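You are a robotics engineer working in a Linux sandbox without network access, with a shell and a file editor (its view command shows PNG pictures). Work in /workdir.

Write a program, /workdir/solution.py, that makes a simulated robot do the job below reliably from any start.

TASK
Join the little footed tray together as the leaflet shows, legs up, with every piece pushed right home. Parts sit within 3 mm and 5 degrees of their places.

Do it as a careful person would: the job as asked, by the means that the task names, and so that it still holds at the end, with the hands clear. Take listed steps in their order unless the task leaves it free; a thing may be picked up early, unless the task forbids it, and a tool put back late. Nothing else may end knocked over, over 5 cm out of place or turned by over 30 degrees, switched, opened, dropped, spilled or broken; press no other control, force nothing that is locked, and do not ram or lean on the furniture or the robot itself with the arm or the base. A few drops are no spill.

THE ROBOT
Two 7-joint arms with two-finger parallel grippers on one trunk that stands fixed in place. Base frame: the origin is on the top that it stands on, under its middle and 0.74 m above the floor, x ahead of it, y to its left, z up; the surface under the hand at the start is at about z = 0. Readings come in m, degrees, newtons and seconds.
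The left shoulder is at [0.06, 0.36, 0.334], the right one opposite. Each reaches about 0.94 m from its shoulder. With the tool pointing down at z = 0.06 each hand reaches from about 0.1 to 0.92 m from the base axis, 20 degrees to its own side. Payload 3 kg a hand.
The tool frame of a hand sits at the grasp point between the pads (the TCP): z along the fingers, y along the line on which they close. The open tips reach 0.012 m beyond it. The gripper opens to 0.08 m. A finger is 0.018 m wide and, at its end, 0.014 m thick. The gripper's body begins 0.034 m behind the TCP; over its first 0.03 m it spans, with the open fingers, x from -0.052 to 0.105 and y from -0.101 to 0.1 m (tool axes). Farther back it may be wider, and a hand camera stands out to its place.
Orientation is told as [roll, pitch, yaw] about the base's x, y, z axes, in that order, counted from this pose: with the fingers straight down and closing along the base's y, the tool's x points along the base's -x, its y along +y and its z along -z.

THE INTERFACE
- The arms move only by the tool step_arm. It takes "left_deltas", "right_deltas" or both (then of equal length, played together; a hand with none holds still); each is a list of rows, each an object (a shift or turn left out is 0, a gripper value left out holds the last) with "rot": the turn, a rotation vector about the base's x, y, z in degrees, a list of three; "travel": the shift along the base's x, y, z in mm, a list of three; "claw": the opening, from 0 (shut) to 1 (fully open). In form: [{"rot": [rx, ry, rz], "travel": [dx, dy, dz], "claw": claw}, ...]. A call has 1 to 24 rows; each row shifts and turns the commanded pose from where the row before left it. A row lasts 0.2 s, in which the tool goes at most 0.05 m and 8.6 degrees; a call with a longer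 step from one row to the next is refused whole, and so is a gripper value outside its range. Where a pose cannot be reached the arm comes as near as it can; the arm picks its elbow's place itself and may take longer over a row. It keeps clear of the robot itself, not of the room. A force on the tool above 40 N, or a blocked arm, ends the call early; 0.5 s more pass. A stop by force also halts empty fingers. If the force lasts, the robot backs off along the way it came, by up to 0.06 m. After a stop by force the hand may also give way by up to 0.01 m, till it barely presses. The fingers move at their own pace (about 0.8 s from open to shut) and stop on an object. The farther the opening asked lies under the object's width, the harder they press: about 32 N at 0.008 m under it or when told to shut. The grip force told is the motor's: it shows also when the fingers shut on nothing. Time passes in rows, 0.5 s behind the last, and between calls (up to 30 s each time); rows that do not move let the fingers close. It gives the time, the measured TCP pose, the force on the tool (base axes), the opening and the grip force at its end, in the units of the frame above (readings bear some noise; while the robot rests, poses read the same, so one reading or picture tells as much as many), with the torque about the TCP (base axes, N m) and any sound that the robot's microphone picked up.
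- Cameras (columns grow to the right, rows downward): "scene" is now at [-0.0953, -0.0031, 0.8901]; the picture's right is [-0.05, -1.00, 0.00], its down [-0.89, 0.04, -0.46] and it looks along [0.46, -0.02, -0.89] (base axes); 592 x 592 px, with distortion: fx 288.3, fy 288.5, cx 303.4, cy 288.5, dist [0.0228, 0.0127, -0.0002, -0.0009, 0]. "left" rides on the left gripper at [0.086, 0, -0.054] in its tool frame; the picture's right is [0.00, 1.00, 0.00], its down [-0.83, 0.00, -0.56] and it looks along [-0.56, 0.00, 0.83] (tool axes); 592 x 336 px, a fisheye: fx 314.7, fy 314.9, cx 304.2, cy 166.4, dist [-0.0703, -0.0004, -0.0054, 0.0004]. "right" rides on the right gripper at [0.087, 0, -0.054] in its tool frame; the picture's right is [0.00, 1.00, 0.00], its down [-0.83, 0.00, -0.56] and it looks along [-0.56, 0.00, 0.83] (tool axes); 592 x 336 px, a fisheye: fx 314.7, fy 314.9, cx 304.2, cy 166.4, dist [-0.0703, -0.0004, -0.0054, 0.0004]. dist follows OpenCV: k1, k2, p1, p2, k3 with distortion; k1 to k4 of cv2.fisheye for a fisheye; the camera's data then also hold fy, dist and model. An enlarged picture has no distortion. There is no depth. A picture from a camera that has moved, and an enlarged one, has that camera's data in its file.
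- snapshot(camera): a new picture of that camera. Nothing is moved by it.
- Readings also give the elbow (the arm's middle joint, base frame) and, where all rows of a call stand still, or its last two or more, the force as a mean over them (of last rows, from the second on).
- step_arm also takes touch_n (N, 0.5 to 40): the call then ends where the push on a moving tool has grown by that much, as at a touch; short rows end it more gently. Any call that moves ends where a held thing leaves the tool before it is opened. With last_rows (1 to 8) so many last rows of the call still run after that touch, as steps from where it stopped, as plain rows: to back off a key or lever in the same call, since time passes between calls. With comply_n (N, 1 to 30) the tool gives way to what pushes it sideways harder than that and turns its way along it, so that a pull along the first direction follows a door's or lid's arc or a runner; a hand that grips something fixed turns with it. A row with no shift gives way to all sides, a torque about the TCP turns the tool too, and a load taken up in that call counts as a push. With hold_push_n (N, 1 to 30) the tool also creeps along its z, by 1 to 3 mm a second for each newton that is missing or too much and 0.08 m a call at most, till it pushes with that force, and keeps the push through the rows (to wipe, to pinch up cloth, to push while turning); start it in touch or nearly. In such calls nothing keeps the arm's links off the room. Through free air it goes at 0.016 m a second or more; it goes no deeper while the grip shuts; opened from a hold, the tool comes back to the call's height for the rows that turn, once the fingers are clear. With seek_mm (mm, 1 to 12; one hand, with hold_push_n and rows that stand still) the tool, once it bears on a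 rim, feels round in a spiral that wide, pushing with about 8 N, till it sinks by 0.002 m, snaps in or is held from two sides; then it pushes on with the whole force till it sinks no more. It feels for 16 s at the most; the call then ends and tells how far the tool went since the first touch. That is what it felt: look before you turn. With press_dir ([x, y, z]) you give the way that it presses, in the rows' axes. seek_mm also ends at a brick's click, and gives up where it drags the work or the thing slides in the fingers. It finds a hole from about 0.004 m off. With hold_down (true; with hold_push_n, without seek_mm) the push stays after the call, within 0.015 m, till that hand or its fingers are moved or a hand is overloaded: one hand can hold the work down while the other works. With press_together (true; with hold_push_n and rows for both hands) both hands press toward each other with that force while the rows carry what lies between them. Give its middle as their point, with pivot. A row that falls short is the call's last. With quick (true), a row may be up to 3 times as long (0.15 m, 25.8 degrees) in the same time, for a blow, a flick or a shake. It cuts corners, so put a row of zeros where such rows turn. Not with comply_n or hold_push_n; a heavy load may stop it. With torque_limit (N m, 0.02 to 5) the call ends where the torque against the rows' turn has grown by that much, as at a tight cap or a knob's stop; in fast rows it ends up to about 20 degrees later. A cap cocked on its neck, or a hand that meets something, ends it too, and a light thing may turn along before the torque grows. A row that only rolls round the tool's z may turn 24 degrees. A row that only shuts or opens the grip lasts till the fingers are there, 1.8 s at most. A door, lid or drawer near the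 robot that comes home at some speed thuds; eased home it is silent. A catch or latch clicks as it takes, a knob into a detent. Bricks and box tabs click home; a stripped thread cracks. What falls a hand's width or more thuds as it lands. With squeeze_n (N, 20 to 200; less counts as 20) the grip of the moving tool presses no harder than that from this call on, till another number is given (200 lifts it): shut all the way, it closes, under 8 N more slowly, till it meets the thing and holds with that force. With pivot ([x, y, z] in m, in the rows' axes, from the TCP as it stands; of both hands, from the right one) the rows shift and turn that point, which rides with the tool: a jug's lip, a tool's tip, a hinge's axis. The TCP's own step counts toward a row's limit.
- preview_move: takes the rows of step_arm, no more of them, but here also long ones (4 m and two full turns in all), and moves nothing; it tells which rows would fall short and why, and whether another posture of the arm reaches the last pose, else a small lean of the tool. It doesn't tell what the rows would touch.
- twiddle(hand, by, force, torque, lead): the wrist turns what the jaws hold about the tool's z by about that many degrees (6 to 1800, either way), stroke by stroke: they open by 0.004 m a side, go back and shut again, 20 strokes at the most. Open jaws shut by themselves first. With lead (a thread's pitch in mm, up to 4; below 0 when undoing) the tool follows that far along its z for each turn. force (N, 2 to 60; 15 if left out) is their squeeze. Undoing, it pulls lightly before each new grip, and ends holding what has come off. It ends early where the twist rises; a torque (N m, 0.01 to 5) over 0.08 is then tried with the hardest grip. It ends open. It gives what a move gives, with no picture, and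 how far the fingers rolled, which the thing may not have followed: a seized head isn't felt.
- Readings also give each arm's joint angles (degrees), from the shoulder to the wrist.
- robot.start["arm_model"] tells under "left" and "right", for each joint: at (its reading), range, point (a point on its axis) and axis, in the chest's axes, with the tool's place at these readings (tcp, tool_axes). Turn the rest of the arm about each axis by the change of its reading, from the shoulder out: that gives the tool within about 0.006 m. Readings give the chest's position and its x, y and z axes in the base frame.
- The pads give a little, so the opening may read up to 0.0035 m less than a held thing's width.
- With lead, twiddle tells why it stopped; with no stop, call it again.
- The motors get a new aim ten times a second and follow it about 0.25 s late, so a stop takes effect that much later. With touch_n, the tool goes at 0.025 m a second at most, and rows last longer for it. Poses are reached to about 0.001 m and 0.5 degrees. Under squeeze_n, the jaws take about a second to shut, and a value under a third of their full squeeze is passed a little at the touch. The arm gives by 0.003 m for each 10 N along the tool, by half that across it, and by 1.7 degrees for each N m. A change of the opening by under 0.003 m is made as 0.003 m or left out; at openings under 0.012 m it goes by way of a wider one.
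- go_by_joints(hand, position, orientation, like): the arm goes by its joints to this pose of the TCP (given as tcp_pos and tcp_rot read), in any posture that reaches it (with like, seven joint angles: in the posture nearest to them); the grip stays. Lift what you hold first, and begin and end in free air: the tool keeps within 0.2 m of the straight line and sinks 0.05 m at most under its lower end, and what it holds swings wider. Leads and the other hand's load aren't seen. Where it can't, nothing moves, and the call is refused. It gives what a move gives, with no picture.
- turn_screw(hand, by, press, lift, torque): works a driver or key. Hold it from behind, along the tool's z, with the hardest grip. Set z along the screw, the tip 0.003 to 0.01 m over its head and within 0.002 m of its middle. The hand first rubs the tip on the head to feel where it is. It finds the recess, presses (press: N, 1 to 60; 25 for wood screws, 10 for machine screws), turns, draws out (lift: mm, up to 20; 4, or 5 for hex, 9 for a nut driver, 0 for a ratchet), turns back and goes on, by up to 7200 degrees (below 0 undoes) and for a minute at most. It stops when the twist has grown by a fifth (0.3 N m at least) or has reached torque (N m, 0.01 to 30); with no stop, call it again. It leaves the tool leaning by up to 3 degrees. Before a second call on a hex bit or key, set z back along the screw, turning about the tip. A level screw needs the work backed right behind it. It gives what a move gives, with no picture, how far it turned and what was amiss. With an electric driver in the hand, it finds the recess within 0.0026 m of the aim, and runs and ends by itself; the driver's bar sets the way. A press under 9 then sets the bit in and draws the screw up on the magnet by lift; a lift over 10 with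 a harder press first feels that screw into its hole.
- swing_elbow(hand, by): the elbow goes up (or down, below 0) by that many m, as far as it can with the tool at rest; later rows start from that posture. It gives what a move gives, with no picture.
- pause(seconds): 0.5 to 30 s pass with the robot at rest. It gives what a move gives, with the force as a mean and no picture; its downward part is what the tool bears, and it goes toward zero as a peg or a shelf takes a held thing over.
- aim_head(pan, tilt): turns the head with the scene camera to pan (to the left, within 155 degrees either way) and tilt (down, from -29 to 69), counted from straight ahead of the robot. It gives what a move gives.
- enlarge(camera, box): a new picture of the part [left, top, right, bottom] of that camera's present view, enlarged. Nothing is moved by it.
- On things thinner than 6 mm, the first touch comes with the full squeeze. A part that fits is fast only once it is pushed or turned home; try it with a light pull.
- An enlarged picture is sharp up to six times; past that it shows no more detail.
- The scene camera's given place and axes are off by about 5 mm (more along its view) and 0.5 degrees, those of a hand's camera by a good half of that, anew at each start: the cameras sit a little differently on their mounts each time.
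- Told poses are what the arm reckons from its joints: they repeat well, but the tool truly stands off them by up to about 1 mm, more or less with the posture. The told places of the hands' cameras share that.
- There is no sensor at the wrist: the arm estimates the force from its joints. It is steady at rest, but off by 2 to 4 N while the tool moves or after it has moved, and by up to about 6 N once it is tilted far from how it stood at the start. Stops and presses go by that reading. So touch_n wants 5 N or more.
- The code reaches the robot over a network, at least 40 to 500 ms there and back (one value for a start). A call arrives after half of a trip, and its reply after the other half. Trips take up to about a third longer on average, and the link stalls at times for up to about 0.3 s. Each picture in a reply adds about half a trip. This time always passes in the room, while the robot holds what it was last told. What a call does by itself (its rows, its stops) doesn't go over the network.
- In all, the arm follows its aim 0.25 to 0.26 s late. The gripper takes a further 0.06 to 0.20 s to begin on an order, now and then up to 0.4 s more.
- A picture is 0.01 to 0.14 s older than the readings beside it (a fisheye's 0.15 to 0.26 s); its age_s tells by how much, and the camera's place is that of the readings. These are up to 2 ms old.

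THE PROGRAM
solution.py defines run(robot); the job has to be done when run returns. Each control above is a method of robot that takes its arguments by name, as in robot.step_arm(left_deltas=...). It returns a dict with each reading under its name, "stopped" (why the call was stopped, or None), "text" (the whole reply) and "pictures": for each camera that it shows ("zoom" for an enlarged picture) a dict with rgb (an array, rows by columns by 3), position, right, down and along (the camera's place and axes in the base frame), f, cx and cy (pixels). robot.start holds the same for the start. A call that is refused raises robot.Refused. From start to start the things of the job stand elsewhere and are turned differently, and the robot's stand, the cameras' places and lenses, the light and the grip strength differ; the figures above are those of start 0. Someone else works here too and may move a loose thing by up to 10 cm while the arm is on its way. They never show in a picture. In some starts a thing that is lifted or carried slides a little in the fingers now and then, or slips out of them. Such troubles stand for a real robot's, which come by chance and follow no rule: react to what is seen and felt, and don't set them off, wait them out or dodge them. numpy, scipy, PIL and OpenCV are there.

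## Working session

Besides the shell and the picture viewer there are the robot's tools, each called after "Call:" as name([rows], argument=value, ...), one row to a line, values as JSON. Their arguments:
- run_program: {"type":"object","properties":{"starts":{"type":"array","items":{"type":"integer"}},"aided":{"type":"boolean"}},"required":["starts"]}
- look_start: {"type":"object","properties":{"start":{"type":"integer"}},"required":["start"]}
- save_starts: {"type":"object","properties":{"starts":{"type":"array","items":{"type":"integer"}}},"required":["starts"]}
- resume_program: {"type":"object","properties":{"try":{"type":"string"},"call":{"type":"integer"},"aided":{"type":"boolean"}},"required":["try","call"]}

Start 0 reads:
clock: 0.0
left_tcp_pos: [0.5788, 0.1453, 0.2722]
left_tcp_rot: [0.0, 0.0, 0.0]
left_force: [0.0, 0.0, 0.0]
left_torque: [0.0, 0.0, 0.0]
left_finger_gap: 0.08
left_grip_force: 0.0
left_joint angles: [17.1, 6.0, 5.5, 120.3, -0.7, 53.7, 23.0]
left_elbow: [0.1681, 0.3189, 0.64]
right_tcp_pos: [0.4958, -0.3128, 0.3365]
right_tcp_rot: [0.0, 0.0, 0.0]
right_force: [0.0, 0.0, 0.0]
right_torque: [0.0, 0.0, 0.0]
right_finger_gap: 0.08
right_grip_force: 0.1
right_joint angles: [1.2, -19.1, 4.7, 138.3, 1.7, 60.7, 4.8]
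right_elbow: [0.0339, -0.354, 0.6599]
chest position: [0.0001, -0.0, 0.3341]
chest axes: [[1.0, -0.0004, 0.0], [0.0004, 1.0, 0.0], [0.0, 0.0, 1.0]]
head pan, tilt: [-2.8, 62.9]
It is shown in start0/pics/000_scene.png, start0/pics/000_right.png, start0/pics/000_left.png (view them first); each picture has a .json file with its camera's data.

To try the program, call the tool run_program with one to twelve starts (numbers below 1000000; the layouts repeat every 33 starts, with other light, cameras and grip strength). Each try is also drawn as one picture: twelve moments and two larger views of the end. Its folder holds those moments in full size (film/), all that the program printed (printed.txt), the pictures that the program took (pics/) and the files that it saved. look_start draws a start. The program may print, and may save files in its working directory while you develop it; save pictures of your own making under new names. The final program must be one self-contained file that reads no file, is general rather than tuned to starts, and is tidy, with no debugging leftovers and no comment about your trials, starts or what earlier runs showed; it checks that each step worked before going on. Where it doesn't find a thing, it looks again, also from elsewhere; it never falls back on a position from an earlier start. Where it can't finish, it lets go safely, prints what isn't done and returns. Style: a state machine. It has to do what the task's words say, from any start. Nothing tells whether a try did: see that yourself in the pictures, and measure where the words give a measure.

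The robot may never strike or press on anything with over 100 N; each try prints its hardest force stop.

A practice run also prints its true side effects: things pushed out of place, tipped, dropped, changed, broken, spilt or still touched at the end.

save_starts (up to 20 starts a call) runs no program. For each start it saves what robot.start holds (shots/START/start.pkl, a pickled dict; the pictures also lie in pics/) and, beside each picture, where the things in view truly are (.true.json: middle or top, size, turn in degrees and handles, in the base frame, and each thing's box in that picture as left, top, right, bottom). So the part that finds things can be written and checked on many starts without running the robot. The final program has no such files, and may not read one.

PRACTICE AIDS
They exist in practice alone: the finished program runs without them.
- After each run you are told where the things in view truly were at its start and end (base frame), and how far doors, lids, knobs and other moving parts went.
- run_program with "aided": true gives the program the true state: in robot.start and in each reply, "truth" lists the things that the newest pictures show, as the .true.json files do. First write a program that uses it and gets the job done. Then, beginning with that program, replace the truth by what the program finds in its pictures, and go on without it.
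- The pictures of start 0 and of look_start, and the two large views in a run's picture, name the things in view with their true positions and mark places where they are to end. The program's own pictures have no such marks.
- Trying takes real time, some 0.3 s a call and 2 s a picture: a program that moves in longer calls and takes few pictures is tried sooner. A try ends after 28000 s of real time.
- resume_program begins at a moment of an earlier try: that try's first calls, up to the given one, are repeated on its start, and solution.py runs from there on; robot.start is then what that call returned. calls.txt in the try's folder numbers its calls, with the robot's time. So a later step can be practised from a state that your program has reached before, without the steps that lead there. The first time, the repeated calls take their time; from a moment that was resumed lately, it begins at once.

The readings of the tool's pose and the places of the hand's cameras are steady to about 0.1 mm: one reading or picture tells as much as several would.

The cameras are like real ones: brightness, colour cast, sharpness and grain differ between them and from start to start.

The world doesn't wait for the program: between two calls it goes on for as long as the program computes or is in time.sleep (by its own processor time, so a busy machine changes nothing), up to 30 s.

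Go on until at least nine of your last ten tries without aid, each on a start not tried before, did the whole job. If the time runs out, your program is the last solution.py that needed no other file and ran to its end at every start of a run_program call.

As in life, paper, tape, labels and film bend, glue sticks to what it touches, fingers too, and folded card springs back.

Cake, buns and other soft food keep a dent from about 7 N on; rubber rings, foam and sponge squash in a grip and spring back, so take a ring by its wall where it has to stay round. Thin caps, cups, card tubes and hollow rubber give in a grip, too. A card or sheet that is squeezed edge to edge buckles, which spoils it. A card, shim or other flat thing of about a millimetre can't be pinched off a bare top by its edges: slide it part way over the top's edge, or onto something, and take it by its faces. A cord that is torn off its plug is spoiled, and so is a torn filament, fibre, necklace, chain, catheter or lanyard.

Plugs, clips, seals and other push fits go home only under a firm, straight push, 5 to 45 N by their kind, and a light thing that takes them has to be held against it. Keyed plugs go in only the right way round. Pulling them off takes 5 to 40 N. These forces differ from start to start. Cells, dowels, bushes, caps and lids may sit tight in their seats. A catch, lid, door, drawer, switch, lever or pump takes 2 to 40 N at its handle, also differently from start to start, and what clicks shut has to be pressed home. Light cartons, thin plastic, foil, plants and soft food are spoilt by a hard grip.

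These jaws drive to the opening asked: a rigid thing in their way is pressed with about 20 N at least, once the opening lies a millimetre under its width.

```bash
cd /workdir; ls -laR . | head -50; for f in start0/pics/*.json; do echo $f; cat $f; echo; done; nproc; python3 -V
```

```text
.:
total 16
drwxr-xr-x  4 agent agent 4096 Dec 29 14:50 .
drwxr-xr-x 22 root  root  4096 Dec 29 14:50 ..
drwxr-xr-x  2 agent agent 4096 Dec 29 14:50 pics
drwxr-xr-x  3 agent agent 4096 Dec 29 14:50 start0

./pics:
total 8
drwxr-xr-x 2 agent agent 4096 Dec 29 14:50 .
drwxr-xr-x 4 agent agent 4096 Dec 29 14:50 ..

./start0:
total 12
drwxr-xr-x 3 agent agent 4096 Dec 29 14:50 .
drwxr-xr-x 4 agent agent 4096 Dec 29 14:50 ..
drwxr-xr-x 2 agent agent 4096 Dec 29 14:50 pics

./start0/pics:
total 1176
drwxr-xr-x 2 agent agent   4096 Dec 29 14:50 .
drwxr-xr-x 3 agent agent   4096 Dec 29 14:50 ..
-rw-r--r-- 1 agent agent    274 Jan  1  1970 000_left.json
-rw-r--r-- 1 agent agent 315607 Jan  1  1970 000_left.png
-rw-r--r-- 1 agent agent    274 Jan  1  1970 000_right.json
-rw-r--r-- 1 agent agent 325917 Jan  1  1970 000_right.png
-rw-r--r-- 1 agent agent    279 Jan  1  1970 000_scene.json
-rw-r--r-- 1 agent agent 536298 Jan  1  1970 000_scene.png
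start0/pics/000_left.json
{"position": [0.493, 0.1451, 0.3266], "right": [0.0006, 1.0, -0.0003], "down": [0.8267, -0.0004, 0.5626], "along": [0.5626, -0.0005, -0.8267], "f": 314.7, "cx": 304.2, "cy": 166.4, "fy": 314.9, "dist": [-0.0703, -0.0004, -0.0054, 0.0004], "model": "fisheye", "age_s": 0.202}
start0/pics/000_right.json
{"position": [0.4093, -0.3131, 0.3896], "right": [0.0012, 1.0, 0.0001], "down": [0.8264, -0.0011, 0.5631], "along": [0.5631, -0.0005, -0.8264], "f": 314.7, "cx": 304.2, "cy": 166.4, "fy": 314.9, "dist": [-0.0703, -0.0004, -0.0054, 0.0004], "model": "fisheye", "age_s": 0.19}
start0/pics/000_scene.json
{"position": [-0.0953, -0.0031, 0.8901], "right": [-0.0491, -0.9988, 0.0], "down": [-0.8891, 0.0437, -0.4555], "along": [0.455, -0.0224, -0.8902], "f": 288.3, "cx": 303.4, "cy": 288.5, "fy": 288.5, "dist": [0.0228, 0.0127, -0.0002, -0.0009, 0], "model": "radial", "age_s": 0.049}
2
Python 3.13.15
```

View /workdir/start0/pics/000_scene.png

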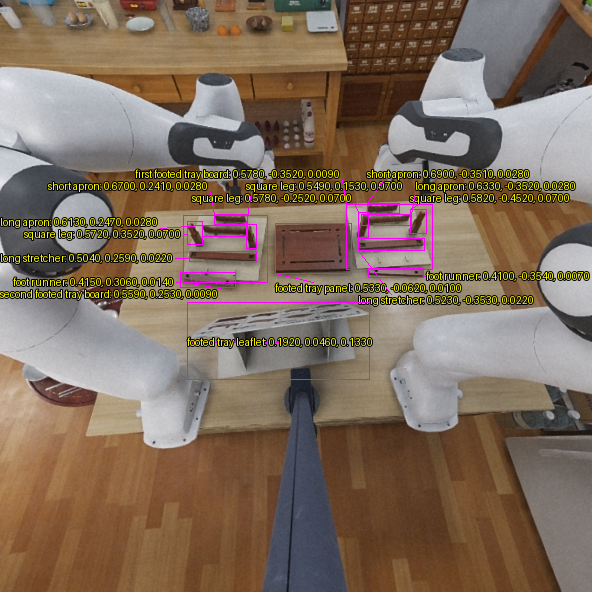

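View /workdir/start0/pics/000_left.png

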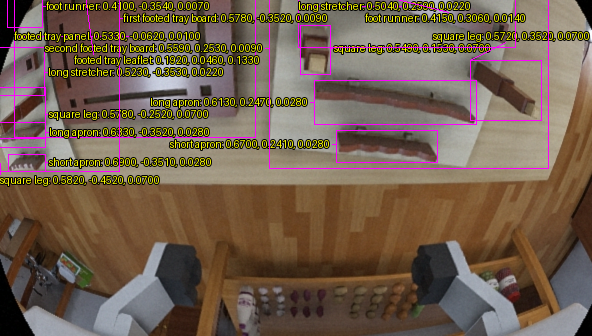

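View /workdir/start0/pics/000_right.png

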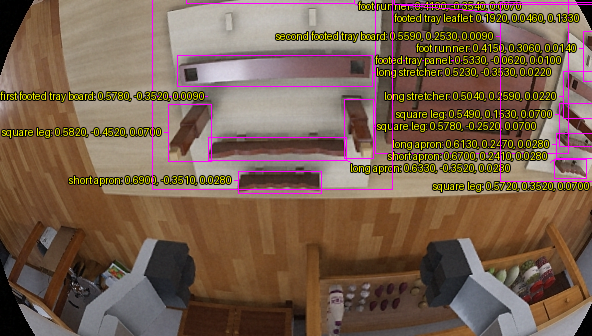

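Call:
save_starts(starts=[0,1,2,3,4,5,6,7,8,9,10,11,12,13,14,15,16,17,18,19])

```text
shots/0: start.pkl, pics/000_scene.true.json, pics/000_right.true.json, pics/000_left.true.json
shots/1: start.pkl, pics/000_scene.true.json, pics/000_right.true.json, pics/000_left.true.json
shots/2: start.pkl, pics/000_scene.true.json, pics/000_right.true.json, pics/000_left.true.json
shots/3: start.pkl, pics/000_scene.true.json, pics/000_right.true.json, pics/000_left.true.json
shots/4: start.pkl, pics/000_scene.true.json, pics/000_right.true.json, pics/000_left.true.json
shots/5: start.pkl, pics/000_scene.true.json, pics/000_right.true.json, pics/000_left.true.json
shots/6: start.pkl, pics/000_scene.true.json, pics/000_right.true.json, pics/000_left.true.json
shots/7: start.pkl, pics/000_scene.true.json, pics/000_right.true.json, pics/000_left.true.json
shots/8: start.pkl, pics/000_scene.true.json, pics/000_right.true.json, pics/000_left.true.json
shots/9: start.pkl, pics/000_scene.true.json, pics/000_right.true.json, pics/000_left.true.json
shots/10: start.pkl, pics/000_scene.true.json, pics/000_right.true.json, pics/000_left.true.json
shots/11: start.pkl, pics/000_scene.true.json, pics/000_right.true.json, pics/000_left.true.json
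shots/12: start.pkl, pics/000_scene.true.json, pics/000_right.true.json, pics/000_left.true.json
shots/13: start.pkl, pics/000_scene.true.json, pics/000_right.true.json, pics/000_left.true.json
shots/14: start.pkl, pics/000_scene.true.json, pics/000_right.true.json, pics/000_left.true.json
shots/15: start.pkl, pics/000_scene.true.json, pics/000_right.true.json, pics/000_left.true.json
shots/16: start.pkl, pics/000_scene.true.json, pics/000_right.true.json, pics/000_left.true.json
shots/17: start.pkl, pics/000_scene.true.json, pics/000_right.true.json, pics/000_left.true.json
shots/18: start.pkl, pics/000_scene.true.json, pics/000_right.true.json, pics/000_left.true.json
shots/19: start.pkl, pics/000_scene.true.json, pics/000_right.true.json, pics/000_left.true.json
```

Call:
look_start(start=1)

```text
clock: 0.0
left_tcp_pos: [0.5056, 0.2604, 0.3485]
left_tcp_rot: [0.0, 0.0, 0.0]
left_force: [0.0, 0.0, 0.0]
left_torque: [0.0, 0.0, 0.0]
left_finger_gap: 0.08
left_grip_force: 0.2
left_joint angles: [5.5, -16.5, 6.6, 134.0, 2.1, 62.4, 10.9]
left_elbow: [0.048, 0.352, 0.66]
right_tcp_pos: [0.6633, -0.2107, 0.3321]
right_tcp_rot: [0.0, 0.0, 0.1]
right_force: [0.0, 0.0, 0.0]
right_torque: [0.0, 0.0, 0.0]
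right_finger_gap: 0.08
right_grip_force: 0.1
right_joint angles: [9.2, 12.8, 5.2, 101.9, -1.2, 65.4, 14.6]
right_elbow: [0.2071, -0.3291, 0.6241]
chest position: [-0.0001, 0.0002, 0.334]
chest axes: [[1.0, 0.0, 0.0], [0.0, 1.0, 0.0], [0.0, 0.0, 1.0]]
head pan, tilt: [6.6, 49.9]
pictures: runs/002_start1/pics/000_scene.png, runs/002_start1/pics/000_right.png, runs/002_start1/pics/000_left.png
```

```bash
cd /workdir; cat shots/0/pics/000_scene.true.json; echo; python3 -c "
import pickle
s=pickle.load(open('shots/0/start.pkl','rb'))
for k,v in s.items():
    if k!='pictures': print(k,':',v)
print({k:{a:(b.shape if hasattr(b,'shape') else b) for a,b in v.items()} for k,v in s['pictures'].items()})
"; ls shots/0/pics
```

```text
{"time_s": 0.0, "things": [{"name": "footed tray panel", "centre": [0.533, -0.062, 0.01], "size": [0.27, 0.204, 0.02], "yaw": 89.0, "tilt": 0, "foot_top_z": [0.0, 0.02], "box": [275, 223, 351, 273]}, {"name": "square leg", "centre": [0.578, -0.252, 0.07], "size": [0.022, 0.022, 0.121], "yaw": 91.0, "tilt": 0, "foot_top_z": [0.01, 0.131], "box": [358, 212, 368, 237]}, {"name": "square leg", "centre": [0.549, 0.153, 0.07], "size": [0.022, 0.022, 0.121], "yaw": 84.0, "tilt": 0, "foot_top_z": [0.01, 0.131], "box": [246, 224, 256, 248]}, {"name": "square leg", "centre": [0.582, -0.452, 0.07], "size": [0.022, 0.022, 0.121], "yaw": 91.0, "tilt": 0, "foot_top_z": [0.01, 0.131], "box": [410, 209, 426, 233]}, {"name": "square leg", "centre": [0.572, 0.352, 0.07], "size": [0.022, 0.022, 0.121], "yaw": 84.0, "tilt": 0, "foot_top_z": [0.01, 0.131], "box": [187, 221, 202, 244]}, {"name": "long apron", "centre": [0.633, -0.352, 0.028], "size": [0.183, 0.008, 0.04], "yaw": 91.0, "tilt": 0, "foot_top_z": [0.008, 0.048], "box": [361, 214, 411, 225]}, {"name": "short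 apron", "centre": [0.69, -0.351, 0.028], "size": [0.117, 0.008, 0.04], "yaw": 91.0, "tilt": 0, "foot_top_z": [0.008, 0.048], "box": [367, 203, 399, 213]}, {"name": "long stretcher", "centre": [0.523, -0.353, 0.022], "size": [0.238, 0.027, 0.011], "yaw": 91.0, "tilt": 0, "foot_top_z": [0.016, 0.027], "box": [358, 238, 424, 250]}, {"name": "foot runner", "centre": [0.41, -0.354, 0.007], "size": [0.19, 0.022, 0.014], "yaw": -96.0, "tilt": 0, "foot_top_z": [0.0, 0.014], "box": [368, 268, 423, 277]}, {"name": "long apron", "centre": [0.613, 0.247, 0.028], "size": [0.183, 0.008, 0.04], "yaw": 84.0, "tilt": 0, "foot_top_z": [0.008, 0.048], "box": [202, 225, 247, 236]}, {"name": "short apron", "centre": [0.67, 0.241, 0.028], "size": [0.117, 0.008, 0.04], "yaw": 84.0, "tilt": 0, "foot_top_z": [0.008, 0.048], "box": [214, 214, 247, 224]}, {"name": "long stretcher", "centre": [0.504, 0.259, 0.022], "size": [0.238, 0.027, 0.011], "yaw": 84.0, "tilt": 0, "foot_top_z": [0.016, 0.027], "box": [189, 251, 256, 261]}, {"name": "foot runner", "centre": [0.415, 0.306, 0.014], "size": [0.19, 0.022, 0.014], "yaw": 78.0, "tilt": 19, "foot_top_z": [0.0, 0.027], "box": [180, 272, 235, 287]}, {"name": "second footed tray board", "centre": [0.559, 0.253, 0.009], "size": [0.27, 0.285, 0.018], "yaw": 84.0, "tilt": 0, "foot_top_z": [0.0, 0.018], "box": [183, 215, 267, 282]}, {"name": "first footed tray board", "centre": [0.578, -0.352, 0.009], "size": [0.27, 0.285, 0.018], "yaw": 91.0, "tilt": 0, "foot_top_z": [0.0, 0.018], "box": [346, 204, 432, 269]}, {"name": "footed tray leaflet", "centre": [0.192, 0.046, 0.133], "size": [0.42, 0.193, 0.265], "yaw": 95.0, "tilt": 0, "foot_top_z": [0.0, 0.265], "box": [187, 302, 369, 379]}]}
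stopped : None
text : clock: 0.0
left_tcp_pos: [0.5788, 0.1453, 0.2722]
left_tcp_rot: [0.0, 0.0, 0.0]
left_force: [0.0, 0.0, 0.0]
left_torque: [0.0, 0.0, 0.0]
left_finger_gap: 0.08
left_grip_force: 0.0
left_joint angles: [17.1, 6.0, 5.5, 120.3, -0.7, 53.7, 23.0]
left_elbow: [0.1681, 0.3189, 0.64]
right_tcp_pos: [0.4958, -0.3128, 0.3365]
right_tcp_rot: [0.0, 0.0, 0.0]
right_force: [0.0, 0.0, 0.0]
right_torque: [0.0, 0.0, 0.0]
right_finger_gap: 0.08
right_grip_force: 0.1
right_joint angles: [1.2, -19.1, 4.7, 138.3, 1.7, 60.7, 4.8]
right_elbow: [0.0339, -0.354, 0.6599]
chest position: [0.0001, -0.0, 0.3341]
chest axes: [[1.0, -0.0004, 0.0], [0.0004, 1.0, 0.0], [0.0, 0.0, 1.0]]
head pan, tilt: [-2.8, 62.9]
clock : 0.0
left_tcp_pos : [0.5788, 0.1453, 0.2722]
left_tcp_rot : [0.0, 0.0, 0.0]
left_force : [0.0, 0.0, 0.0]
left_torque : [0.0, 0.0, 0.0]
left_finger_gap : 0.08
left_grip_force : 0.0
left_joint angles : [17.1, 6.0, 5.5, 120.3, -0.7, 53.7, 23.0]
left_elbow : [0.1681, 0.3189, 0.64]
right_tcp_pos : [0.4958, -0.3128, 0.3365]
right_tcp_rot : [0.0, 0.0, 0.0]
right_force : [0.0, 0.0, 0.0]
right_torque : [0.0, 0.0, 0.0]
right_finger_gap : 0.08
right_grip_force : 0.1
right_joint angles : [1.2, -19.1, 4.7, 138.3, 1.7, 60.7, 4.8]
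right_elbow : [0.0339, -0.354, 0.6599]
chest position : [0.0001, -0.0, 0.3341]
chest axes : [[1.0, -0.0004, 0.0], [0.0004, 1.0, 0.0], [0.0, 0.0, 1.0]]
head pan, tilt : [-2.8, 62.9]
arm_model : {'left': {'at': [17.11, 6.04, 5.47, 120.26, -0.69, 53.73, 22.96], 'range': [[-164.0, 164.0], [-99.0, 99.0], [-164.0, 164.0], [6.0, 174.0], [-164.0, 164.0], [-33.0, 179.0], [-209.0, 119.0]], 'point': [[0.06, 0.36, 0.0], [0.06, 0.36, 0.0], [0.0918, 0.3502, 0.3143], [0.1675, 0.3187, 0.3056], [0.4979, 0.1797, 0.145], [0.4979, 0.1797, 0.145], [0.5789, 0.1454, 0.038]], 'axis': [[0.0, 0.0, -1.0], [0.2942, 0.9557, 0.0], [-0.1005, 0.0309, -0.9945], [0.3835, 0.9235, -0.01], [-0.7423, 0.3147, 0.5915], [0.3901, 0.9208, -0.0003], [0.0001, 0.0003, 1.0]], 'slides': [False, False, False, False, False, False, False], 'tcp': [0.5789, 0.1453, -0.062], 'tool_axes': [[-1.0, 0.0001, 0.0001], [0.0001, 1.0, -0.0003], [-0.0001, -0.0003, -1.0]]}, 'right': {'at': [1.25, -19.07, 4.66, 138.33, 1.75, 60.67, 4.81], 'range': [[-164.0, 164.0], [-99.0, 99.0], [-164.0, 164.0], [6.0, 174.0], [-164.0, 164.0], [-33.0, 179.0], [-209.0, 119.0]], 'point': [[0.06, -0.36, 0.0], [0.06, -0.36, 0.0], [-0.0432, -0.3622, 0.2987], [0.0343, -0.3539, 0.3256], [0.408, -0.32, 0.2095], [0.408, -0.32, 0.2095], [0.4958, -0.3126, 0.1025]], 'axis': [[0.0, 0.0, 1.0], [-0.0217, 0.9998, 0.0], [-0.3266, -0.0071, 0.9451], [-0.0984, 0.9948, -0.0265], [0.869, 0.0729, -0.4895], [-0.0835, 0.9965, 0.0001], [0.0004, 0.0001, -1.0]], 'slides': [False, False, False, False, False, False, False], 'tcp': [0.4958, -0.3126, 0.0025], 'tool_axes': [[-1.0, 0.0004, -0.0004], [0.0004, 1.0, 0.0001], [0.0004, 0.0001, -1.0]]}}
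{'scene': {'position': (3,), 'right': (3,), 'down': (3,), 'along': (3,), 'f': 288.3, 'cx': 303.4, 'cy': 288.5, 'fy': 288.5, 'dist': (5,), 'model': 'radial', 'age_s': 0.049, 'rgb': (592, 592, 3)}, 'right': {'position': (3,), 'right': (3,), 'down': (3,), 'along': (3,), 'f': 314.7, 'cx': 304.2, 'cy': 166.4, 'fy': 314.9, 'dist': (4,), 'model': 'fisheye', 'age_s': 0.19, 'rgb': (336, 592, 3)}, 'left': {'position': (3,), 'right': (3,), 'down': (3,), 'along': (3,), 'f': 314.7, 'cx': 304.2, 'cy': 166.4, 'fy': 314.9, 'dist': (4,), 'model': 'fisheye', 'age_s': 0.202, 'rgb': (336, 592, 3)}}
000_left.json
000_left.png
000_left.true.json
000_right.json
000_right.png
000_right.true.json
000_scene.json
000_scene.png
000_scene.true.json
```

View /workdir/runs/002_start1/pics/000_scene.png

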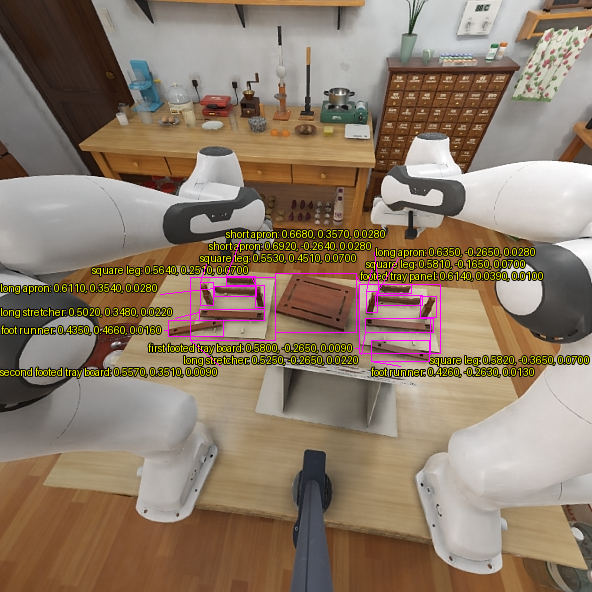

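Call:
save_starts(starts=[20,21,22,23,24,25,26,27,28,29,30,31,32,33,34])

```text
shots/20: start.pkl, pics/000_scene.true.json, pics/000_right.true.json, pics/000_left.true.json
shots/21: start.pkl, pics/000_scene.true.json, pics/000_right.true.json, pics/000_left.true.json
shots/22: start.pkl, pics/000_scene.true.json, pics/000_right.true.json, pics/000_left.true.json
shots/23: start.pkl, pics/000_scene.true.json, pics/000_right.true.json, pics/000_left.true.json
shots/24: start.pkl, pics/000_scene.true.json, pics/000_right.true.json, pics/000_left.true.json
shots/25: start.pkl, pics/000_scene.true.json, pics/000_right.true.json, pics/000_left.true.json
shots/26: start.pkl, pics/000_scene.true.json, pics/000_right.true.json, pics/000_left.true.json
shots/27: start.pkl, pics/000_scene.true.json, pics/000_right.true.json, pics/000_left.true.json
shots/28: start.pkl, pics/000_scene.true.json, pics/000_right.true.json, pics/000_left.true.json
shots/29: start.pkl, pics/000_scene.true.json, pics/000_right.true.json, pics/000_left.true.json
shots/30: start.pkl, pics/000_scene.true.json, pics/000_right.true.json, pics/000_left.true.json
shots/31: start.pkl, pics/000_scene.true.json, pics/000_right.true.json, pics/000_left.true.json
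shots/32: start.pkl, pics/000_scene.true.json, pics/000_right.true.json, pics/000_left.true.json
shots/33: start.pkl, pics/000_scene.true.json, pics/000_right.true.json, pics/000_left.true.json
shots/34: start.pkl, pics/000_scene.true.json, pics/000_right.true.json, pics/000_left.true.json
```

```bash
cd /workdir; python3 -c "
import json
for s in range(35):
    T={}
    try: t=json.load(open(f'shots/{s}/pics/000_scene.true.json'))['things']
    except: continue
    print('--',s,len(t))
    for o in t:
        if s<4 or any(k in o['name'] for k in ['panel','runner','board','leaflet']): print('  ',o['name'][:22].ljust(22),o['centre'],o['size'],o['yaw'],o['tilt'],o['foot_top_z'])
" | head -330
```

```text
-- 0 16
   footed tray panel      [0.533, -0.062, 0.01] [0.27, 0.204, 0.02] 89.0 0 [0.0, 0.02]
   square leg             [0.578, -0.252, 0.07] [0.022, 0.022, 0.121] 91.0 0 [0.01, 0.131]
   square leg             [0.549, 0.153, 0.07] [0.022, 0.022, 0.121] 84.0 0 [0.01, 0.131]
   square leg             [0.582, -0.452, 0.07] [0.022, 0.022, 0.121] 91.0 0 [0.01, 0.131]
   square leg             [0.572, 0.352, 0.07] [0.022, 0.022, 0.121] 84.0 0 [0.01, 0.131]
   long apron             [0.633, -0.352, 0.028] [0.183, 0.008, 0.04] 91.0 0 [0.008, 0.048]
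   short apron            [0.69, -0.351, 0.028] [0.117, 0.008, 0.04] 91.0 0 [0.008, 0.048]
   long stretcher         [0.523, -0.353, 0.022] [0.238, 0.027, 0.011] 91.0 0 [0.016, 0.027]
   foot runner            [0.41, -0.354, 0.007] [0.19, 0.022, 0.014] -96.0 0 [0.0, 0.014]
   long apron             [0.613, 0.247, 0.028] [0.183, 0.008, 0.04] 84.0 0 [0.008, 0.048]
   short apron            [0.67, 0.241, 0.028] [0.117, 0.008, 0.04] 84.0 0 [0.008, 0.048]
   long stretcher         [0.504, 0.259, 0.022] [0.238, 0.027, 0.011] 84.0 0 [0.016, 0.027]
   foot runner            [0.415, 0.306, 0.014] [0.19, 0.022, 0.014] 78.0 19 [0.0, 0.027]
   second footed tray boa [0.559, 0.253, 0.009] [0.27, 0.285, 0.018] 84.0 0 [0.0, 0.018]
   first footed tray boar [0.578, -0.352, 0.009] [0.27, 0.285, 0.018] 91.0 0 [0.0, 0.018]
   footed tray leaflet    [0.192, 0.046, 0.133] [0.42, 0.193, 0.265] 95.0 0 [0.0, 0.265]
-- 1 15
   footed tray panel      [0.614, 0.039, 0.01] [0.27, 0.204, 0.02] -102.0 0 [0.0, 0.02]
   square leg             [0.581, -0.165, 0.07] [0.022, 0.022, 0.121] 90.0 0 [0.01, 0.131]
   square leg             [0.564, 0.251, 0.07] [0.022, 0.022, 0.121] 93.0 0 [0.01, 0.131]
   square leg             [0.582, -0.365, 0.07] [0.022, 0.022, 0.121] 90.0 0 [0.01, 0.131]
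   square leg             [0.553, 0.451, 0.07] [0.022, 0.022, 0.121] 93.0 0 [0.01, 0.131]
   long apron             [0.635, -0.265, 0.028] [0.183, 0.008, 0.04] 90.0 0 [0.008, 0.048]
   short apron            [0.692, -0.264, 0.028] [0.117, 0.008, 0.04] 90.0 0 [0.008, 0.048]
   long stretcher         [0.525, -0.265, 0.022] [0.238, 0.027, 0.011] 90.0 0 [0.016, 0.027]
   foot runner            [0.426, -0.263, 0.013] [0.19, 0.022, 0.014] 82.0 14 [0.0, 0.025]
   long apron             [0.611, 0.354, 0.028] [0.183, 0.008, 0.04] 93.0 0 [0.008, 0.048]
   short apron            [0.668, 0.357, 0.028] [0.117, 0.008, 0.04] 93.0 0 [0.008, 0.048]
   long stretcher         [0.502, 0.348, 0.022] [0.238, 0.027, 0.011] 93.0 0 [0.016, 0.027]
   foot runner            [0.435, 0.466, 0.016] [0.19, 0.022, 0.014] -75.0 6 [0.0, 0.033]
   first footed tray boar [0.58, -0.265, 0.009] [0.27, 0.285, 0.018] 90.0 0 [0.0, 0.018]
   second footed tray boa [0.557, 0.351, 0.009] [0.27, 0.285, 0.018] 93.0 0 [0.0, 0.018]
-- 2 16
   footed tray panel      [0.531, 0.026, 0.01] [0.27, 0.204, 0.02] 7.0 0 [0.0, 0.02]
   square leg             [0.569, -0.151, 0.07] [0.022, 0.022, 0.121] 92.0 0 [0.01, 0.131]
   square leg             [0.574, 0.212, 0.07] [0.022, 0.022, 0.121] 96.0 0 [0.01, 0.131]
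   square leg             [0.577, -0.35, 0.07] [0.022, 0.022, 0.121] 92.0 0 [0.01, 0.131]
   square leg             [0.555, 0.411, 0.07] [0.022, 0.022, 0.121] 96.0 0 [0.01, 0.131]
   long apron             [0.626, -0.248, 0.028] [0.183, 0.008, 0.04] 92.0 0 [0.008, 0.048]
   short apron            [0.683, -0.246, 0.028] [0.117, 0.008, 0.04] 92.0 0 [0.008, 0.048]
   long stretcher         [0.516, -0.253, 0.022] [0.238, 0.027, 0.011] 92.0 0 [0.016, 0.027]
   foot runner            [0.455, -0.255, 0.023] [0.19, 0.022, 0.014] 92.0 0 [0.016, 0.03]
   long apron             [0.617, 0.317, 0.028] [0.183, 0.008, 0.04] 96.0 0 [0.008, 0.048]
   short apron            [0.674, 0.322, 0.028] [0.117, 0.008, 0.04] 96.0 0 [0.008, 0.048]
   long stretcher         [0.508, 0.306, 0.022] [0.238, 0.027, 0.011] 96.0 0 [0.016, 0.027]
   foot runner            [0.411, 0.268, 0.011] [0.19, 0.022, 0.014] -85.0 25 [0.0, 0.022]
   first footed tray boar [0.571, -0.251, 0.009] [0.27, 0.285, 0.018] 92.0 0 [0.0, 0.018]
   second footed tray boa [0.562, 0.311, 0.009] [0.27, 0.285, 0.018] 96.0 0 [0.0, 0.018]
   footed tray leaflet    [0.24, 0.131, 0.133] [0.42, 0.193, 0.265] 95.0 0 [0.0, 0.265]
-- 3 16
   footed tray panel      [0.539, -0.009, 0.01] [0.27, 0.204, 0.02] 92.0 0 [0.0, 0.02]
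   square leg             [0.533, -0.238, 0.07] [0.022, 0.022, 0.121] 87.0 0 [0.01, 0.131]
   square leg             [0.509, 0.198, 0.07] [0.022, 0.022, 0.121] 92.0 0 [0.01, 0.131]
   square leg             [0.525, -0.438, 0.07] [0.022, 0.022, 0.121] 87.0 0 [0.01, 0.131]
   square leg             [0.503, 0.398, 0.07] [0.022, 0.022, 0.121] 92.0 0 [0.01, 0.131]
   long apron             [0.582, -0.34, 0.028] [0.183, 0.008, 0.04] 87.0 0 [0.008, 0.048]
   short apron            [0.639, -0.342, 0.028] [0.117, 0.008, 0.04] 87.0 0 [0.008, 0.048]
   long stretcher         [0.472, -0.335, 0.022] [0.238, 0.027, 0.011] 87.0 0 [0.016, 0.027]
   foot runner            [0.405, -0.442, 0.018] [0.19, 0.022, 0.014] -79.0 6 [0.001, 0.034]
   long apron             [0.559, 0.3, 0.028] [0.183, 0.008, 0.04] 92.0 0 [0.008, 0.048]
   short apron            [0.616, 0.301, 0.028] [0.117, 0.008, 0.04] 92.0 0 [0.008, 0.048]
   long stretcher         [0.449, 0.297, 0.022] [0.238, 0.027, 0.011] 92.0 0 [0.016, 0.027]
   foot runner            [0.388, 0.295, 0.023] [0.19, 0.022, 0.014] 92.0 0 [0.016, 0.03]
   second footed tray boa [0.504, 0.298, 0.009] [0.27, 0.285, 0.018] 92.0 0 [0.0, 0.018]
   first footed tray boar [0.527, -0.338, 0.009] [0.27, 0.285, 0.018] 87.0 0 [0.0, 0.018]
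   footed tray leaflet    [0.192, -0.039, 0.133] [0.42, 0.193, 0.265] 89.0 0 [0.0, 0.265]
-- 4 16
   footed tray panel      [0.536, 0.058, 0.01] [0.27, 0.204, 0.02] -174.0 0 [0.0, 0.02]
   foot runner            [0.419, -0.186, 0.016] [0.19, 0.022, 0.014] -69.0 5 [0.0, 0.031]
   foot runner            [0.436, 0.437, 0.019] [0.19, 0.022, 0.014] -97.0 28 [0.008, 0.031]
   first footed tray boar [0.569, -0.22, 0.009] [0.27, 0.285, 0.018] 91.0 0 [0.0, 0.018]
   footed tray leaflet    [0.223, 0.078, 0.133] [0.42, 0.193, 0.265] 98.0 0 [0.0, 0.265]
   second footed tray boa [0.567, 0.388, 0.009] [0.27, 0.285, 0.018] 83.0 0 [0.0, 0.018]
-- 5 16
   footed tray panel      [0.51, 0.01, 0.01] [0.27, 0.204, 0.02] -1.0 0 [0.0, 0.02]
   foot runner            [0.46, -0.283, 0.023] [0.19, 0.022, 0.014] 91.0 0 [0.016, 0.03]
   foot runner            [0.456, 0.351, 0.023] [0.19, 0.022, 0.014] 90.0 0 [0.016, 0.03]
   first footed tray boar [0.576, -0.282, 0.009] [0.27, 0.285, 0.018] 91.0 0 [0.0, 0.018]
   second footed tray boa [0.572, 0.35, 0.009] [0.27, 0.285, 0.018] 90.0 0 [0.0, 0.018]
   footed tray leaflet    [0.219, 0.068, 0.133] [0.42, 0.193, 0.265] 79.0 0 [0.0, 0.265]
-- 6 16
   footed tray panel      [0.52, -0.06, 0.01] [0.27, 0.204, 0.02] 90.0 0 [0.0, 0.02]
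   foot runner            [0.431, -0.306, 0.015] [0.19, 0.022, 0.014] -79.0 0 [0.008, 0.022]
   foot runner            [0.396, 0.274, 0.012] [0.19, 0.022, 0.014] -93.0 15 [0.0, 0.024]
   first footed tray boar [0.57, -0.37, 0.009] [0.27, 0.285, 0.018] 87.0 0 [0.0, 0.018]
   second footed tray boa [0.552, 0.231, 0.009] [0.27, 0.285, 0.018] 92.0 0 [0.0, 0.018]
   footed tray leaflet    [0.223, 0.057, 0.133] [0.42, 0.193, 0.265] 84.0 0 [0.0, 0.265]
-- 7 16
   footed tray panel      [0.533, -0.082, 0.01] [0.27, 0.204, 0.02] 93.0 0 [0.0, 0.02]
   foot runner            [0.438, -0.395, 0.023] [0.19, 0.022, 0.014] 90.0 0 [0.016, 0.03]
   foot runner            [0.444, 0.23, 0.023] [0.19, 0.022, 0.014] 93.0 0 [0.016, 0.03]
   first footed tray boar [0.554, -0.395, 0.009] [0.27, 0.285, 0.018] 90.0 0 [0.0, 0.018]
   second footed tray boa [0.559, 0.235, 0.009] [0.27, 0.285, 0.018] 93.0 0 [0.0, 0.018]
   footed tray leaflet    [0.209, 0.053, 0.133] [0.42, 0.193, 0.265] 81.0 0 [0.0, 0.265]
-- 8 14
   footed tray panel      [0.551, -0.065, 0.01] [0.27, 0.204, 0.02] 176.0 0 [0.0, 0.02]
   foot runner            [0.431, -0.425, 0.013] [0.19, 0.022, 0.014] 75.0 12 [0.0, 0.027]
   foot runner            [0.431, 0.234, 0.023] [0.19, 0.022, 0.014] 86.0 0 [0.016, 0.03]
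   second footed tray boa [0.547, 0.226, 0.009] [0.27, 0.285, 0.018] 86.0 0 [0.0, 0.018]
-- 9 16
   footed tray panel      [0.507, 0.04, 0.01] [0.27, 0.204, 0.02] 92.0 0 [0.0, 0.02]
   foot runner            [0.455, -0.251, 0.023] [0.19, 0.022, 0.014] 85.0 0 [0.016, 0.03]
   foot runner            [0.396, 0.364, 0.007] [0.19, 0.022, 0.014] -94.0 0 [0.0, 0.014]
   first footed tray boar [0.57, -0.261, 0.009] [0.27, 0.285, 0.018] 85.0 0 [0.0, 0.018]
   second footed tray boa [0.553, 0.335, 0.009] [0.27, 0.285, 0.018] 87.0 0 [0.0, 0.018]
   footed tray leaflet    [0.22, 0.024, 0.133] [0.42, 0.193, 0.265] 79.0 0 [0.0, 0.265]
-- 10 15
   footed tray panel      [0.599, -0.055, 0.01] [0.27, 0.204, 0.02] 176.0 0 [0.0, 0.02]
   foot runner            [0.41, -0.391, 0.013] [0.19, 0.022, 0.014] -64.0 9 [0.0, 0.026]
   foot runner            [0.436, 0.178, 0.023] [0.19, 0.022, 0.014] 82.0 5 [0.008, 0.038]
   first footed tray boar [0.56, -0.347, 0.009] [0.27, 0.285, 0.018] 99.0 0 [0.0, 0.018]
   second footed tray boa [0.547, 0.244, 0.009] [0.27, 0.285, 0.018] 100.0 0 [0.0, 0.018]
-- 11 16
   footed tray panel      [0.516, 0.021, 0.01] [0.27, 0.204, 0.02] 71.0 0 [0.0, 0.02]
   foot runner            [0.426, -0.286, 0.023] [0.19, 0.022, 0.014] 80.0 0 [0.016, 0.03]
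   foot runner            [0.441, 0.292, 0.02] [0.19, 0.022, 0.014] -72.0 30 [0.008, 0.031]
   first footed tray boar [0.549, -0.305, 0.009] [0.27, 0.285, 0.018] 91.0 0 [0.0, 0.018]
   second footed tray boa [0.578, 0.342, 0.009] [0.27, 0.285, 0.018] 87.0 0 [0.0, 0.018]
   footed tray leaflet    [0.216, 0.054, 0.133] [0.42, 0.193, 0.265] 77.0 0 [0.0, 0.265]
-- 12 16
   footed tray panel      [0.612, 0.058, 0.01] [0.27, 0.204, 0.02] 85.0 0 [0.0, 0.02]
   foot runner            [0.428, -0.235, 0.011] [0.19, 0.022, 0.014] -90.0 25 [0.0, 0.022]
   foot runner            [0.448, 0.354, 0.023] [0.19, 0.022, 0.014] 91.0 0 [0.016, 0.03]
   second footed tray boa [0.564, 0.357, 0.009] [0.27, 0.285, 0.018] 91.0 0 [0.0, 0.018]
   first footed tray boar [0.581, -0.268, 0.009] [0.27, 0.285, 0.018] 89.0 0 [0.0, 0.018]
   footed tray leaflet    [0.241, -0.012, 0.133] [0.42, 0.193, 0.265] 73.0 0 [0.0, 0.265]
-- 13 16
   footed tray panel      [0.577, 0.052, 0.01] [0.27, 0.204, 0.02] -87.0 0 [0.0, 0.02]
   foot runner            [0.416, -0.293, 0.013] [0.19, 0.022, 0.014] -83.0 11 [0.0, 0.026]
   foot runner            [0.436, 0.365, 0.023] [0.19, 0.022, 0.014] 85.0 0 [0.016, 0.03]
   second footed tray boa [0.551, 0.354, 0.009] [0.27, 0.285, 0.018] 85.0 0 [0.0, 0.018]
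   first footed tray boar [0.573, -0.253, 0.009] [0.27, 0.285, 0.018] 85.0 0 [0.0, 0.018]
   footed tray leaflet    [0.243, 0.042, 0.133] [0.42, 0.193, 0.265] 88.0 0 [0.0, 0.265]
-- 14 15
   footed tray panel      [0.523, 0.077, 0.01] [0.27, 0.204, 0.02] -41.0 0 [0.0, 0.02]
   foot runner            [0.185, -0.089, 0.023] [0.19, 0.022, 0.014] -126.0 0 [0.016, 0.03]
   foot runner            [0.641, 0.341, 0.023] [0.19, 0.022, 0.014] 50.0 0 [0.016, 0.03]
   footed tray leaflet    [0.332, 0.389, 0.133] [0.42, 0.193, 0.265] 49.0 0 [0.0, 0.265]
   second footed tray boa [0.73, 0.267, 0.009] [0.27, 0.285, 0.018] 50.0 0 [0.0, 0.018]
-- 15 16
   footed tray panel      [0.573, 0.022, 0.01] [0.27, 0.204, 0.02] -94.0 0 [0.0, 0.02]
   foot runner            [0.463, -0.293, 0.023] [0.19, 0.022, 0.014] 88.0 0 [0.016, 0.03]
   foot runner            [0.476, 0.351, 0.019] [0.19, 0.022, 0.014] -85.0 90 [0.008, 0.03]
   first footed tray boar [0.579, -0.297, 0.009] [0.27, 0.285, 0.018] 88.0 0 [0.0, 0.018]
   second footed tray boa [0.563, 0.359, 0.009] [0.27, 0.285, 0.018] 93.0 0 [0.0, 0.018]
   footed tray leaflet    [0.203, 0.065, 0.133] [0.42, 0.193, 0.265] 103.0 0 [0.0, 0.265]
-- 16 15
   footed tray panel      [0.556, 0.029, 0.01] [0.27, 0.204, 0.02] 169.0 0 [0.0, 0.02]
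   foot runner            [0.465, -0.297, 0.023] [0.19, 0.022, 0.014] 92.0 0 [0.016, 0.03]
   foot runner            [0.414, 0.272, 0.015] [0.19, 0.022, 0.014] 112.0 0 [0.008, 0.022]
   first footed tray boar [0.581, -0.293, 0.009] [0.27, 0.285, 0.018] 92.0 0 [0.0, 0.018]
   second footed tray boa [0.556, 0.354, 0.009] [0.27, 0.285, 0.018] 86.0 0 [0.0, 0.018]
-- 17 16
   footed tray panel      [0.538, 0.006, 0.01] [0.27, 0.204, 0.02] 7.0 0 [0.0, 0.02]
   foot runner            [0.422, -0.387, 0.013] [0.19, 0.022, 0.014] 120.0 7 [0.0, 0.026]
   foot runner            [0.414, 0.307, 0.018] [0.19, 0.022, 0.014] 69.0 34 [0.0, 0.036]
   first footed tray boar [0.573, -0.293, 0.009] [0.27, 0.285, 0.018] 95.0 0 [0.0, 0.018]
   second footed tray boa [0.567, 0.307, 0.009] [0.27, 0.285, 0.018] 97.0 0 [0.0, 0.018]
   footed tray leaflet    [0.201, -0.006, 0.133] [0.42, 0.193, 0.265] 87.0 0 [0.0, 0.265]
-- 18 15
   footed tray panel      [0.542, -0.035, 0.01] [0.27, 0.204, 0.02] -4.0 0 [0.0, 0.02]
   foot runner            [0.436, -0.345, 0.023] [0.19, 0.022, 0.014] 88.0 0 [0.016, 0.03]
   foot runner            [0.431, 0.368, 0.015] [0.19, 0.022, 0.014] 78.0 0 [0.008, 0.022]
   first footed tray boar [0.552, -0.349, 0.009] [0.27, 0.285, 0.018] 88.0 0 [0.0, 0.018]
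   second footed tray boa [0.564, 0.249, 0.009] [0.27, 0.285, 0.018] 91.0 0 [0.0, 0.018]
-- 19 16
   footed tray panel      [0.548, 0.04, 0.01] [0.27, 0.204, 0.02] 161.0 0 [0.0, 0.02]
   foot runner            [0.446, -0.308, 0.023] [0.19, 0.022, 0.014] 98.0 0 [0.016, 0.03]
   foot runner            [0.404, 0.407, 0.013] [0.19, 0.022, 0.014] -102.0 16 [0.0, 0.026]
   first footed tray boar [0.561, -0.292, 0.009] [0.27, 0.285, 0.018] 98.0 0 [0.0, 0.018]
   second footed tray boa [0.551, 0.351, 0.009] [0.27, 0.285, 0.018] 85.0 0 [0.0, 0.018]
   footed tray leaflet    [0.242, 0.065, 0.133] [0.42, 0.193, 0.265] 96.0 0 [0.0, 0.265]
-- 20 15
   footed tray panel      [0.522, -0.059, 0.01] [0.27, 0.204, 0.02] 14.0 0 [0.0, 0.02]
   foot runner            [0.459, -0.477, 0.021] [0.19, 0.022, 0.014] -77.0 6 [0.005, 0.038]
   foot runner            [0.467, 0.221, 0.02] [0.19, 0.022, 0.014] 95.0 29 [0.008, 0.031]
   second footed tray boa [0.56, 0.256, 0.009] [0.27, 0.285, 0.018] 94.0 0 [0.0, 0.018]
   first footed tray boar [0.557, -0.378, 0.009] [0.27, 0.285, 0.018] 103.0 0 [0.0, 0.018]
-- 21 15
   footed tray panel      [0.475, 0.051, 0.01] [0.27, 0.204, 0.02] -38.0 0 [0.0, 0.02]
   foot runner            [0.185, -0.064, 0.023] [0.19, 0.022, 0.014] -119.0 0 [0.016, 0.03]
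   foot runner            [0.639, 0.404, 0.017] [0.19, 0.022, 0.014] -122.0 7 [0.0, 0.033]
   footed tray leaflet    [0.329, 0.373, 0.133] [0.42, 0.193, 0.265] 49.0 0 [0.0, 0.265]
   second footed tray boa [0.7, 0.27, 0.009] [0.27, 0.285, 0.018] 38.0 0 [0.0, 0.018]
-- 22 16
   footed tray panel      [0.521, 0.025, 0.01] [0.27, 0.204, 0.02] -173.0 0 [0.0, 0.02]
   foot runner            [0.408, -0.323, 0.012] [0.19, 0.022, 0.014] -82.0 29 [0.0, 0.023]
   foot runner            [0.459, 0.33, 0.023] [0.19, 0.022, 0.014] 88.0 0 [0.016, 0.03]
   second footed tray boa [0.575, 0.309, 0.009] [0.27, 0.285, 0.018] 91.0 0 [0.0, 0.018]
   first footed tray boar [0.563, -0.252, 0.009] [0.27, 0.285, 0.018] 92.0 0 [0.0, 0.018]
   footed tray leaflet    [0.224, 0.001, 0.133] [0.42, 0.193, 0.265] 97.0 0 [0.0, 0.265]
-- 23 16
   footed tray panel      [0.47, 0.078, 0.01] [0.27, 0.204, 0.02] 49.0 0 [0.0, 0.02]
   foot runner            [0.186, -0.099, 0.023] [0.19, 0.022, 0.014] 46.0 0 [0.016, 0.03]
   foot runner            [0.619, 0.399, 0.013] [0.19, 0.022, 0.014] -153.0 8 [0.0, 0.026]
   footed tray leaflet    [0.335, 0.371, 0.133] [0.42, 0.193, 0.265] 46.0 0 [0.0, 0.265]
   second footed tray boa [0.718, 0.275, 0.009] [0.27, 0.285, 0.018] 49.0 0 [0.0, 0.018]
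   first footed tray boar [0.269, -0.179, 0.009] [0.27, 0.285, 0.018] 46.0 0 [0.0, 0.018]
-- 24 15
   footed tray panel      [0.271, 0.226, 0.01] [0.27, 0.204, 0.02] 87.0 0 [0.0, 0.02]
   foot runner            [0.156, -0.193, 0.017] [0.19, 0.022, 0.014] -97.0 6 [0.0, 0.033]
   foot runner            [0.154, 0.582, 0.023] [0.19, 0.022, 0.014] 94.0 0 [0.016, 0.03]
   second footed tray boa [0.273, 0.549, 0.009] [0.27, 0.285, 0.018] 82.0 0 [0.0, 0.018]
   first footed tray boar [0.269, -0.07, 0.009] [0.27, 0.285, 0.018] 91.0 0 [0.0, 0.018]
-- 25 15
   footed tray panel      [0.52, 0.04, 0.01] [0.27, 0.204, 0.02] 90.0 0 [0.0, 0.02]
   foot runner            [0.465, -0.345, 0.02] [0.19, 0.022, 0.014] 92.0 6 [0.004, 0.037]
   foot runner            [0.436, 0.353, 0.023] [0.19, 0.022, 0.014] 86.0 0 [0.016, 0.03]
   first footed tray boar [0.567, -0.255, 0.009] [0.27, 0.285, 0.018] 94.0 0 [0.0, 0.018]
   second footed tray boa [0.552, 0.346, 0.009] [0.27, 0.285, 0.018] 86.0 0 [0.0, 0.018]
-- 26 16
   footed tray panel      [0.521, 0.027, 0.01] [0.27, 0.204, 0.02] 8.0 0 [0.0, 0.02]
   foot runner            [0.425, -0.367, 0.016] [0.19, 0.022, 0.014] -116.0 6 [0.001, 0.032]
   foot runner            [0.431, 0.383, 0.023] [0.19, 0.022, 0.014] -74.0 0 [0.016, 0.03]
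   first footed tray boar [0.563, -0.248, 0.009] [0.27, 0.285, 0.018] 89.0 0 [0.0, 0.018]
   second footed tray boa [0.556, 0.345, 0.009] [0.27, 0.285, 0.018] 93.0 0 [0.0, 0.018]
   footed tray leaflet    [0.209, 0.073, 0.133] [0.42, 0.193, 0.265] 92.0 0 [0.0, 0.265]
-- 27 15
   footed tray panel      [0.492, 0.026, 0.01] [0.27, 0.204, 0.02] 173.0 0 [0.0, 0.02]
   foot runner            [0.389, -0.281, 0.023] [0.19, 0.022, 0.014] 92.0 0 [0.016, 0.03]
   foot runner            [0.391, 0.357, 0.023] [0.19, 0.022, 0.014] 87.0 0 [0.016, 0.03]
   first footed tray boar [0.505, -0.276, 0.009] [0.27, 0.285, 0.018] 92.0 0 [0.0, 0.018]
   second footed tray boa [0.507, 0.35, 0.009] [0.27, 0.285, 0.018] 87.0 0 [0.0, 0.018]
-- 28 15
   footed tray panel      [0.553, -0.065, 0.01] [0.27, 0.204, 0.02] 8.0 0 [0.0, 0.02]
   foot runner            [0.421, -0.295, 0.015] [0.19, 0.022, 0.014] 57.0 0 [0.008, 0.022]
   foot runner            [0.411, 0.322, 0.015] [0.19, 0.022, 0.014] -106.0 0 [0.008, 0.022]
   first footed tray boar [0.552, -0.367, 0.009] [0.27, 0.285, 0.018] 83.0 0 [0.0, 0.018]
   second footed tray boa [0.552, 0.235, 0.009] [0.27, 0.285, 0.018] 89.0 0 [0.0, 0.018]
-- 29 15
   footed tray panel      [0.471, 0.028, 0.01] [0.27, 0.204, 0.02] 80.0 0 [0.0, 0.02]
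   foot runner            [0.39, -0.308, 0.023] [0.19, 0.022, 0.014] -83.0 0 [0.016, 0.03]
   foot runner            [0.37, 0.332, 0.021] [0.19, 0.022, 0.014] -73.0 3 [0.008, 0.033]
   first footed tray boar [0.497, -0.298, 0.009] [0.27, 0.285, 0.018] 98.0 0 [0.0, 0.018]
   second footed tray boa [0.498, 0.345, 0.009] [0.27, 0.285, 0.018] 92.0 0 [0.0, 0.018]
-- 30 15
   footed tray panel      [0.58, 0.067, 0.01] [0.27, 0.204, 0.02] -168.0 0 [0.0, 0.02]
   foot runner            [0.47, -0.216, 0.023] [0.19, 0.022, 0.014] 88.0 0 [0.016, 0.03]
   foot runner            [0.4, 0.313, 0.012] [0.19, 0.022, 0.014] 95.0 16 [0.0, 0.025]
   first footed tray boar [0.586, -0.221, 0.009] [0.27, 0.285, 0.018] 88.0 0 [0.0, 0.018]
   second footed tray boa [0.553, 0.35, 0.009] [0.27, 0.285, 0.018] 89.0 0 [0.0, 0.018]
-- 31 16
   footed tray panel      [0.549, 0.024, 0.01] [0.27, 0.204, 0.02] 88.0 0 [0.0, 0.02]
   foot runner            [0.387, -0.275, 0.007] [0.19, 0.022, 0.014] -98.0 0 [0.0, 0.014]
   foot runner            [0.436, 0.46, 0.016] [0.19, 0.022, 0.014] -80.0 5 [0.0, 0.032]
   first footed tray boar [0.554, -0.278, 0.009] [0.27, 0.285, 0.018] 87.0 0 [0.0, 0.018]
   second footed tray boa [0.553, 0.341, 0.009] [0.27, 0.285, 0.018] 94.0 0 [0.0, 0.018]
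   footed tray leaflet    [0.223, 0.01, 0.133] [0.42, 0.193, 0.265] 76.0 0 [0.0, 0.265]
-- 32 16
   footed tray panel      [0.573, 0.068, 0.01] [0.27, 0.204, 0.02] 30.0 0 [0.0, 0.02]
   foot runner            [0.461, -0.248, 0.023] [0.19, 0.022, 0.014] 88.0 0 [0.016, 0.03]
   foot runner            [0.408, 0.377, 0.017] [0.19, 0.022, 0.014] -105.0 10 [0.0, 0.034]
   first footed tray boar [0.577, -0.253, 0.009] [0.27, 0.285, 0.018] 88.0 0 [0.0, 0.018]
   second footed tray boa [0.551, 0.402, 0.009] [0.27, 0.285, 0.018] 90.0 0 [0.0, 0.018]
   footed tray leaflet    [0.212, 0.064, 0.133] [0.42, 0.193, 0.265] 83.0 0 [0.0, 0.265]
-- 33 16
   footed tray panel      [0.533, -0.062, 0.01] [0.27, 0.204, 0.02] 89.0 0 [0.0, 0.02]
   foot runner            [0.41, -0.354, 0.007] [0.19, 0.022, 0.014] -96.0 0 [0.0, 0.014]
   foot runner            [0.415, 0.306, 0.014] [0.19, 0.022, 0.014] 78.0 19 [0.0, 0.027]
   first footed tray boar [0.578, -0.352, 0.009] [0.27, 0.285, 0.018] 91.0 0 [0.0, 0.018]
   second footed tray boa [0.559, 0.253, 0.009] [0.27, 0.285, 0.018] 84.0 0 [0.0, 0.018]
   footed tray leaflet    [0.192, 0.046, 0.133] [0.42, 0.193, 0.265] 95.0 0 [0.0, 0.265]
-- 34 16
   footed tray panel      [0.614, 0.039, 0.01] [0.27, 0.204, 0.02] -102.0 0 [0.0, 0.02]
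   foot runner            [0.426, -0.263, 0.013] [0.19, 0.022, 0.014] 82.0 14 [0.0, 0.025]
   foot runner            [0.436, 0.465, 0.016] [0.19, 0.022, 0.014] -75.0 6 [0.0, 0.033]
   first footed tray boar [0.58, -0.265, 0.009] [0.27, 0.285, 0.018] 90.0 0 [0.0, 0.018]
   second footed tray boa [0.557, 0.351, 0.009] [0.27, 0.285, 0.018] 93.0 0 [0.0, 0.018]
   footed tray leaflet    [0.259, -0.026, 0.133] [0.42, 0.193, 0.265] 87.0 0 [0.0, 0.265]
```

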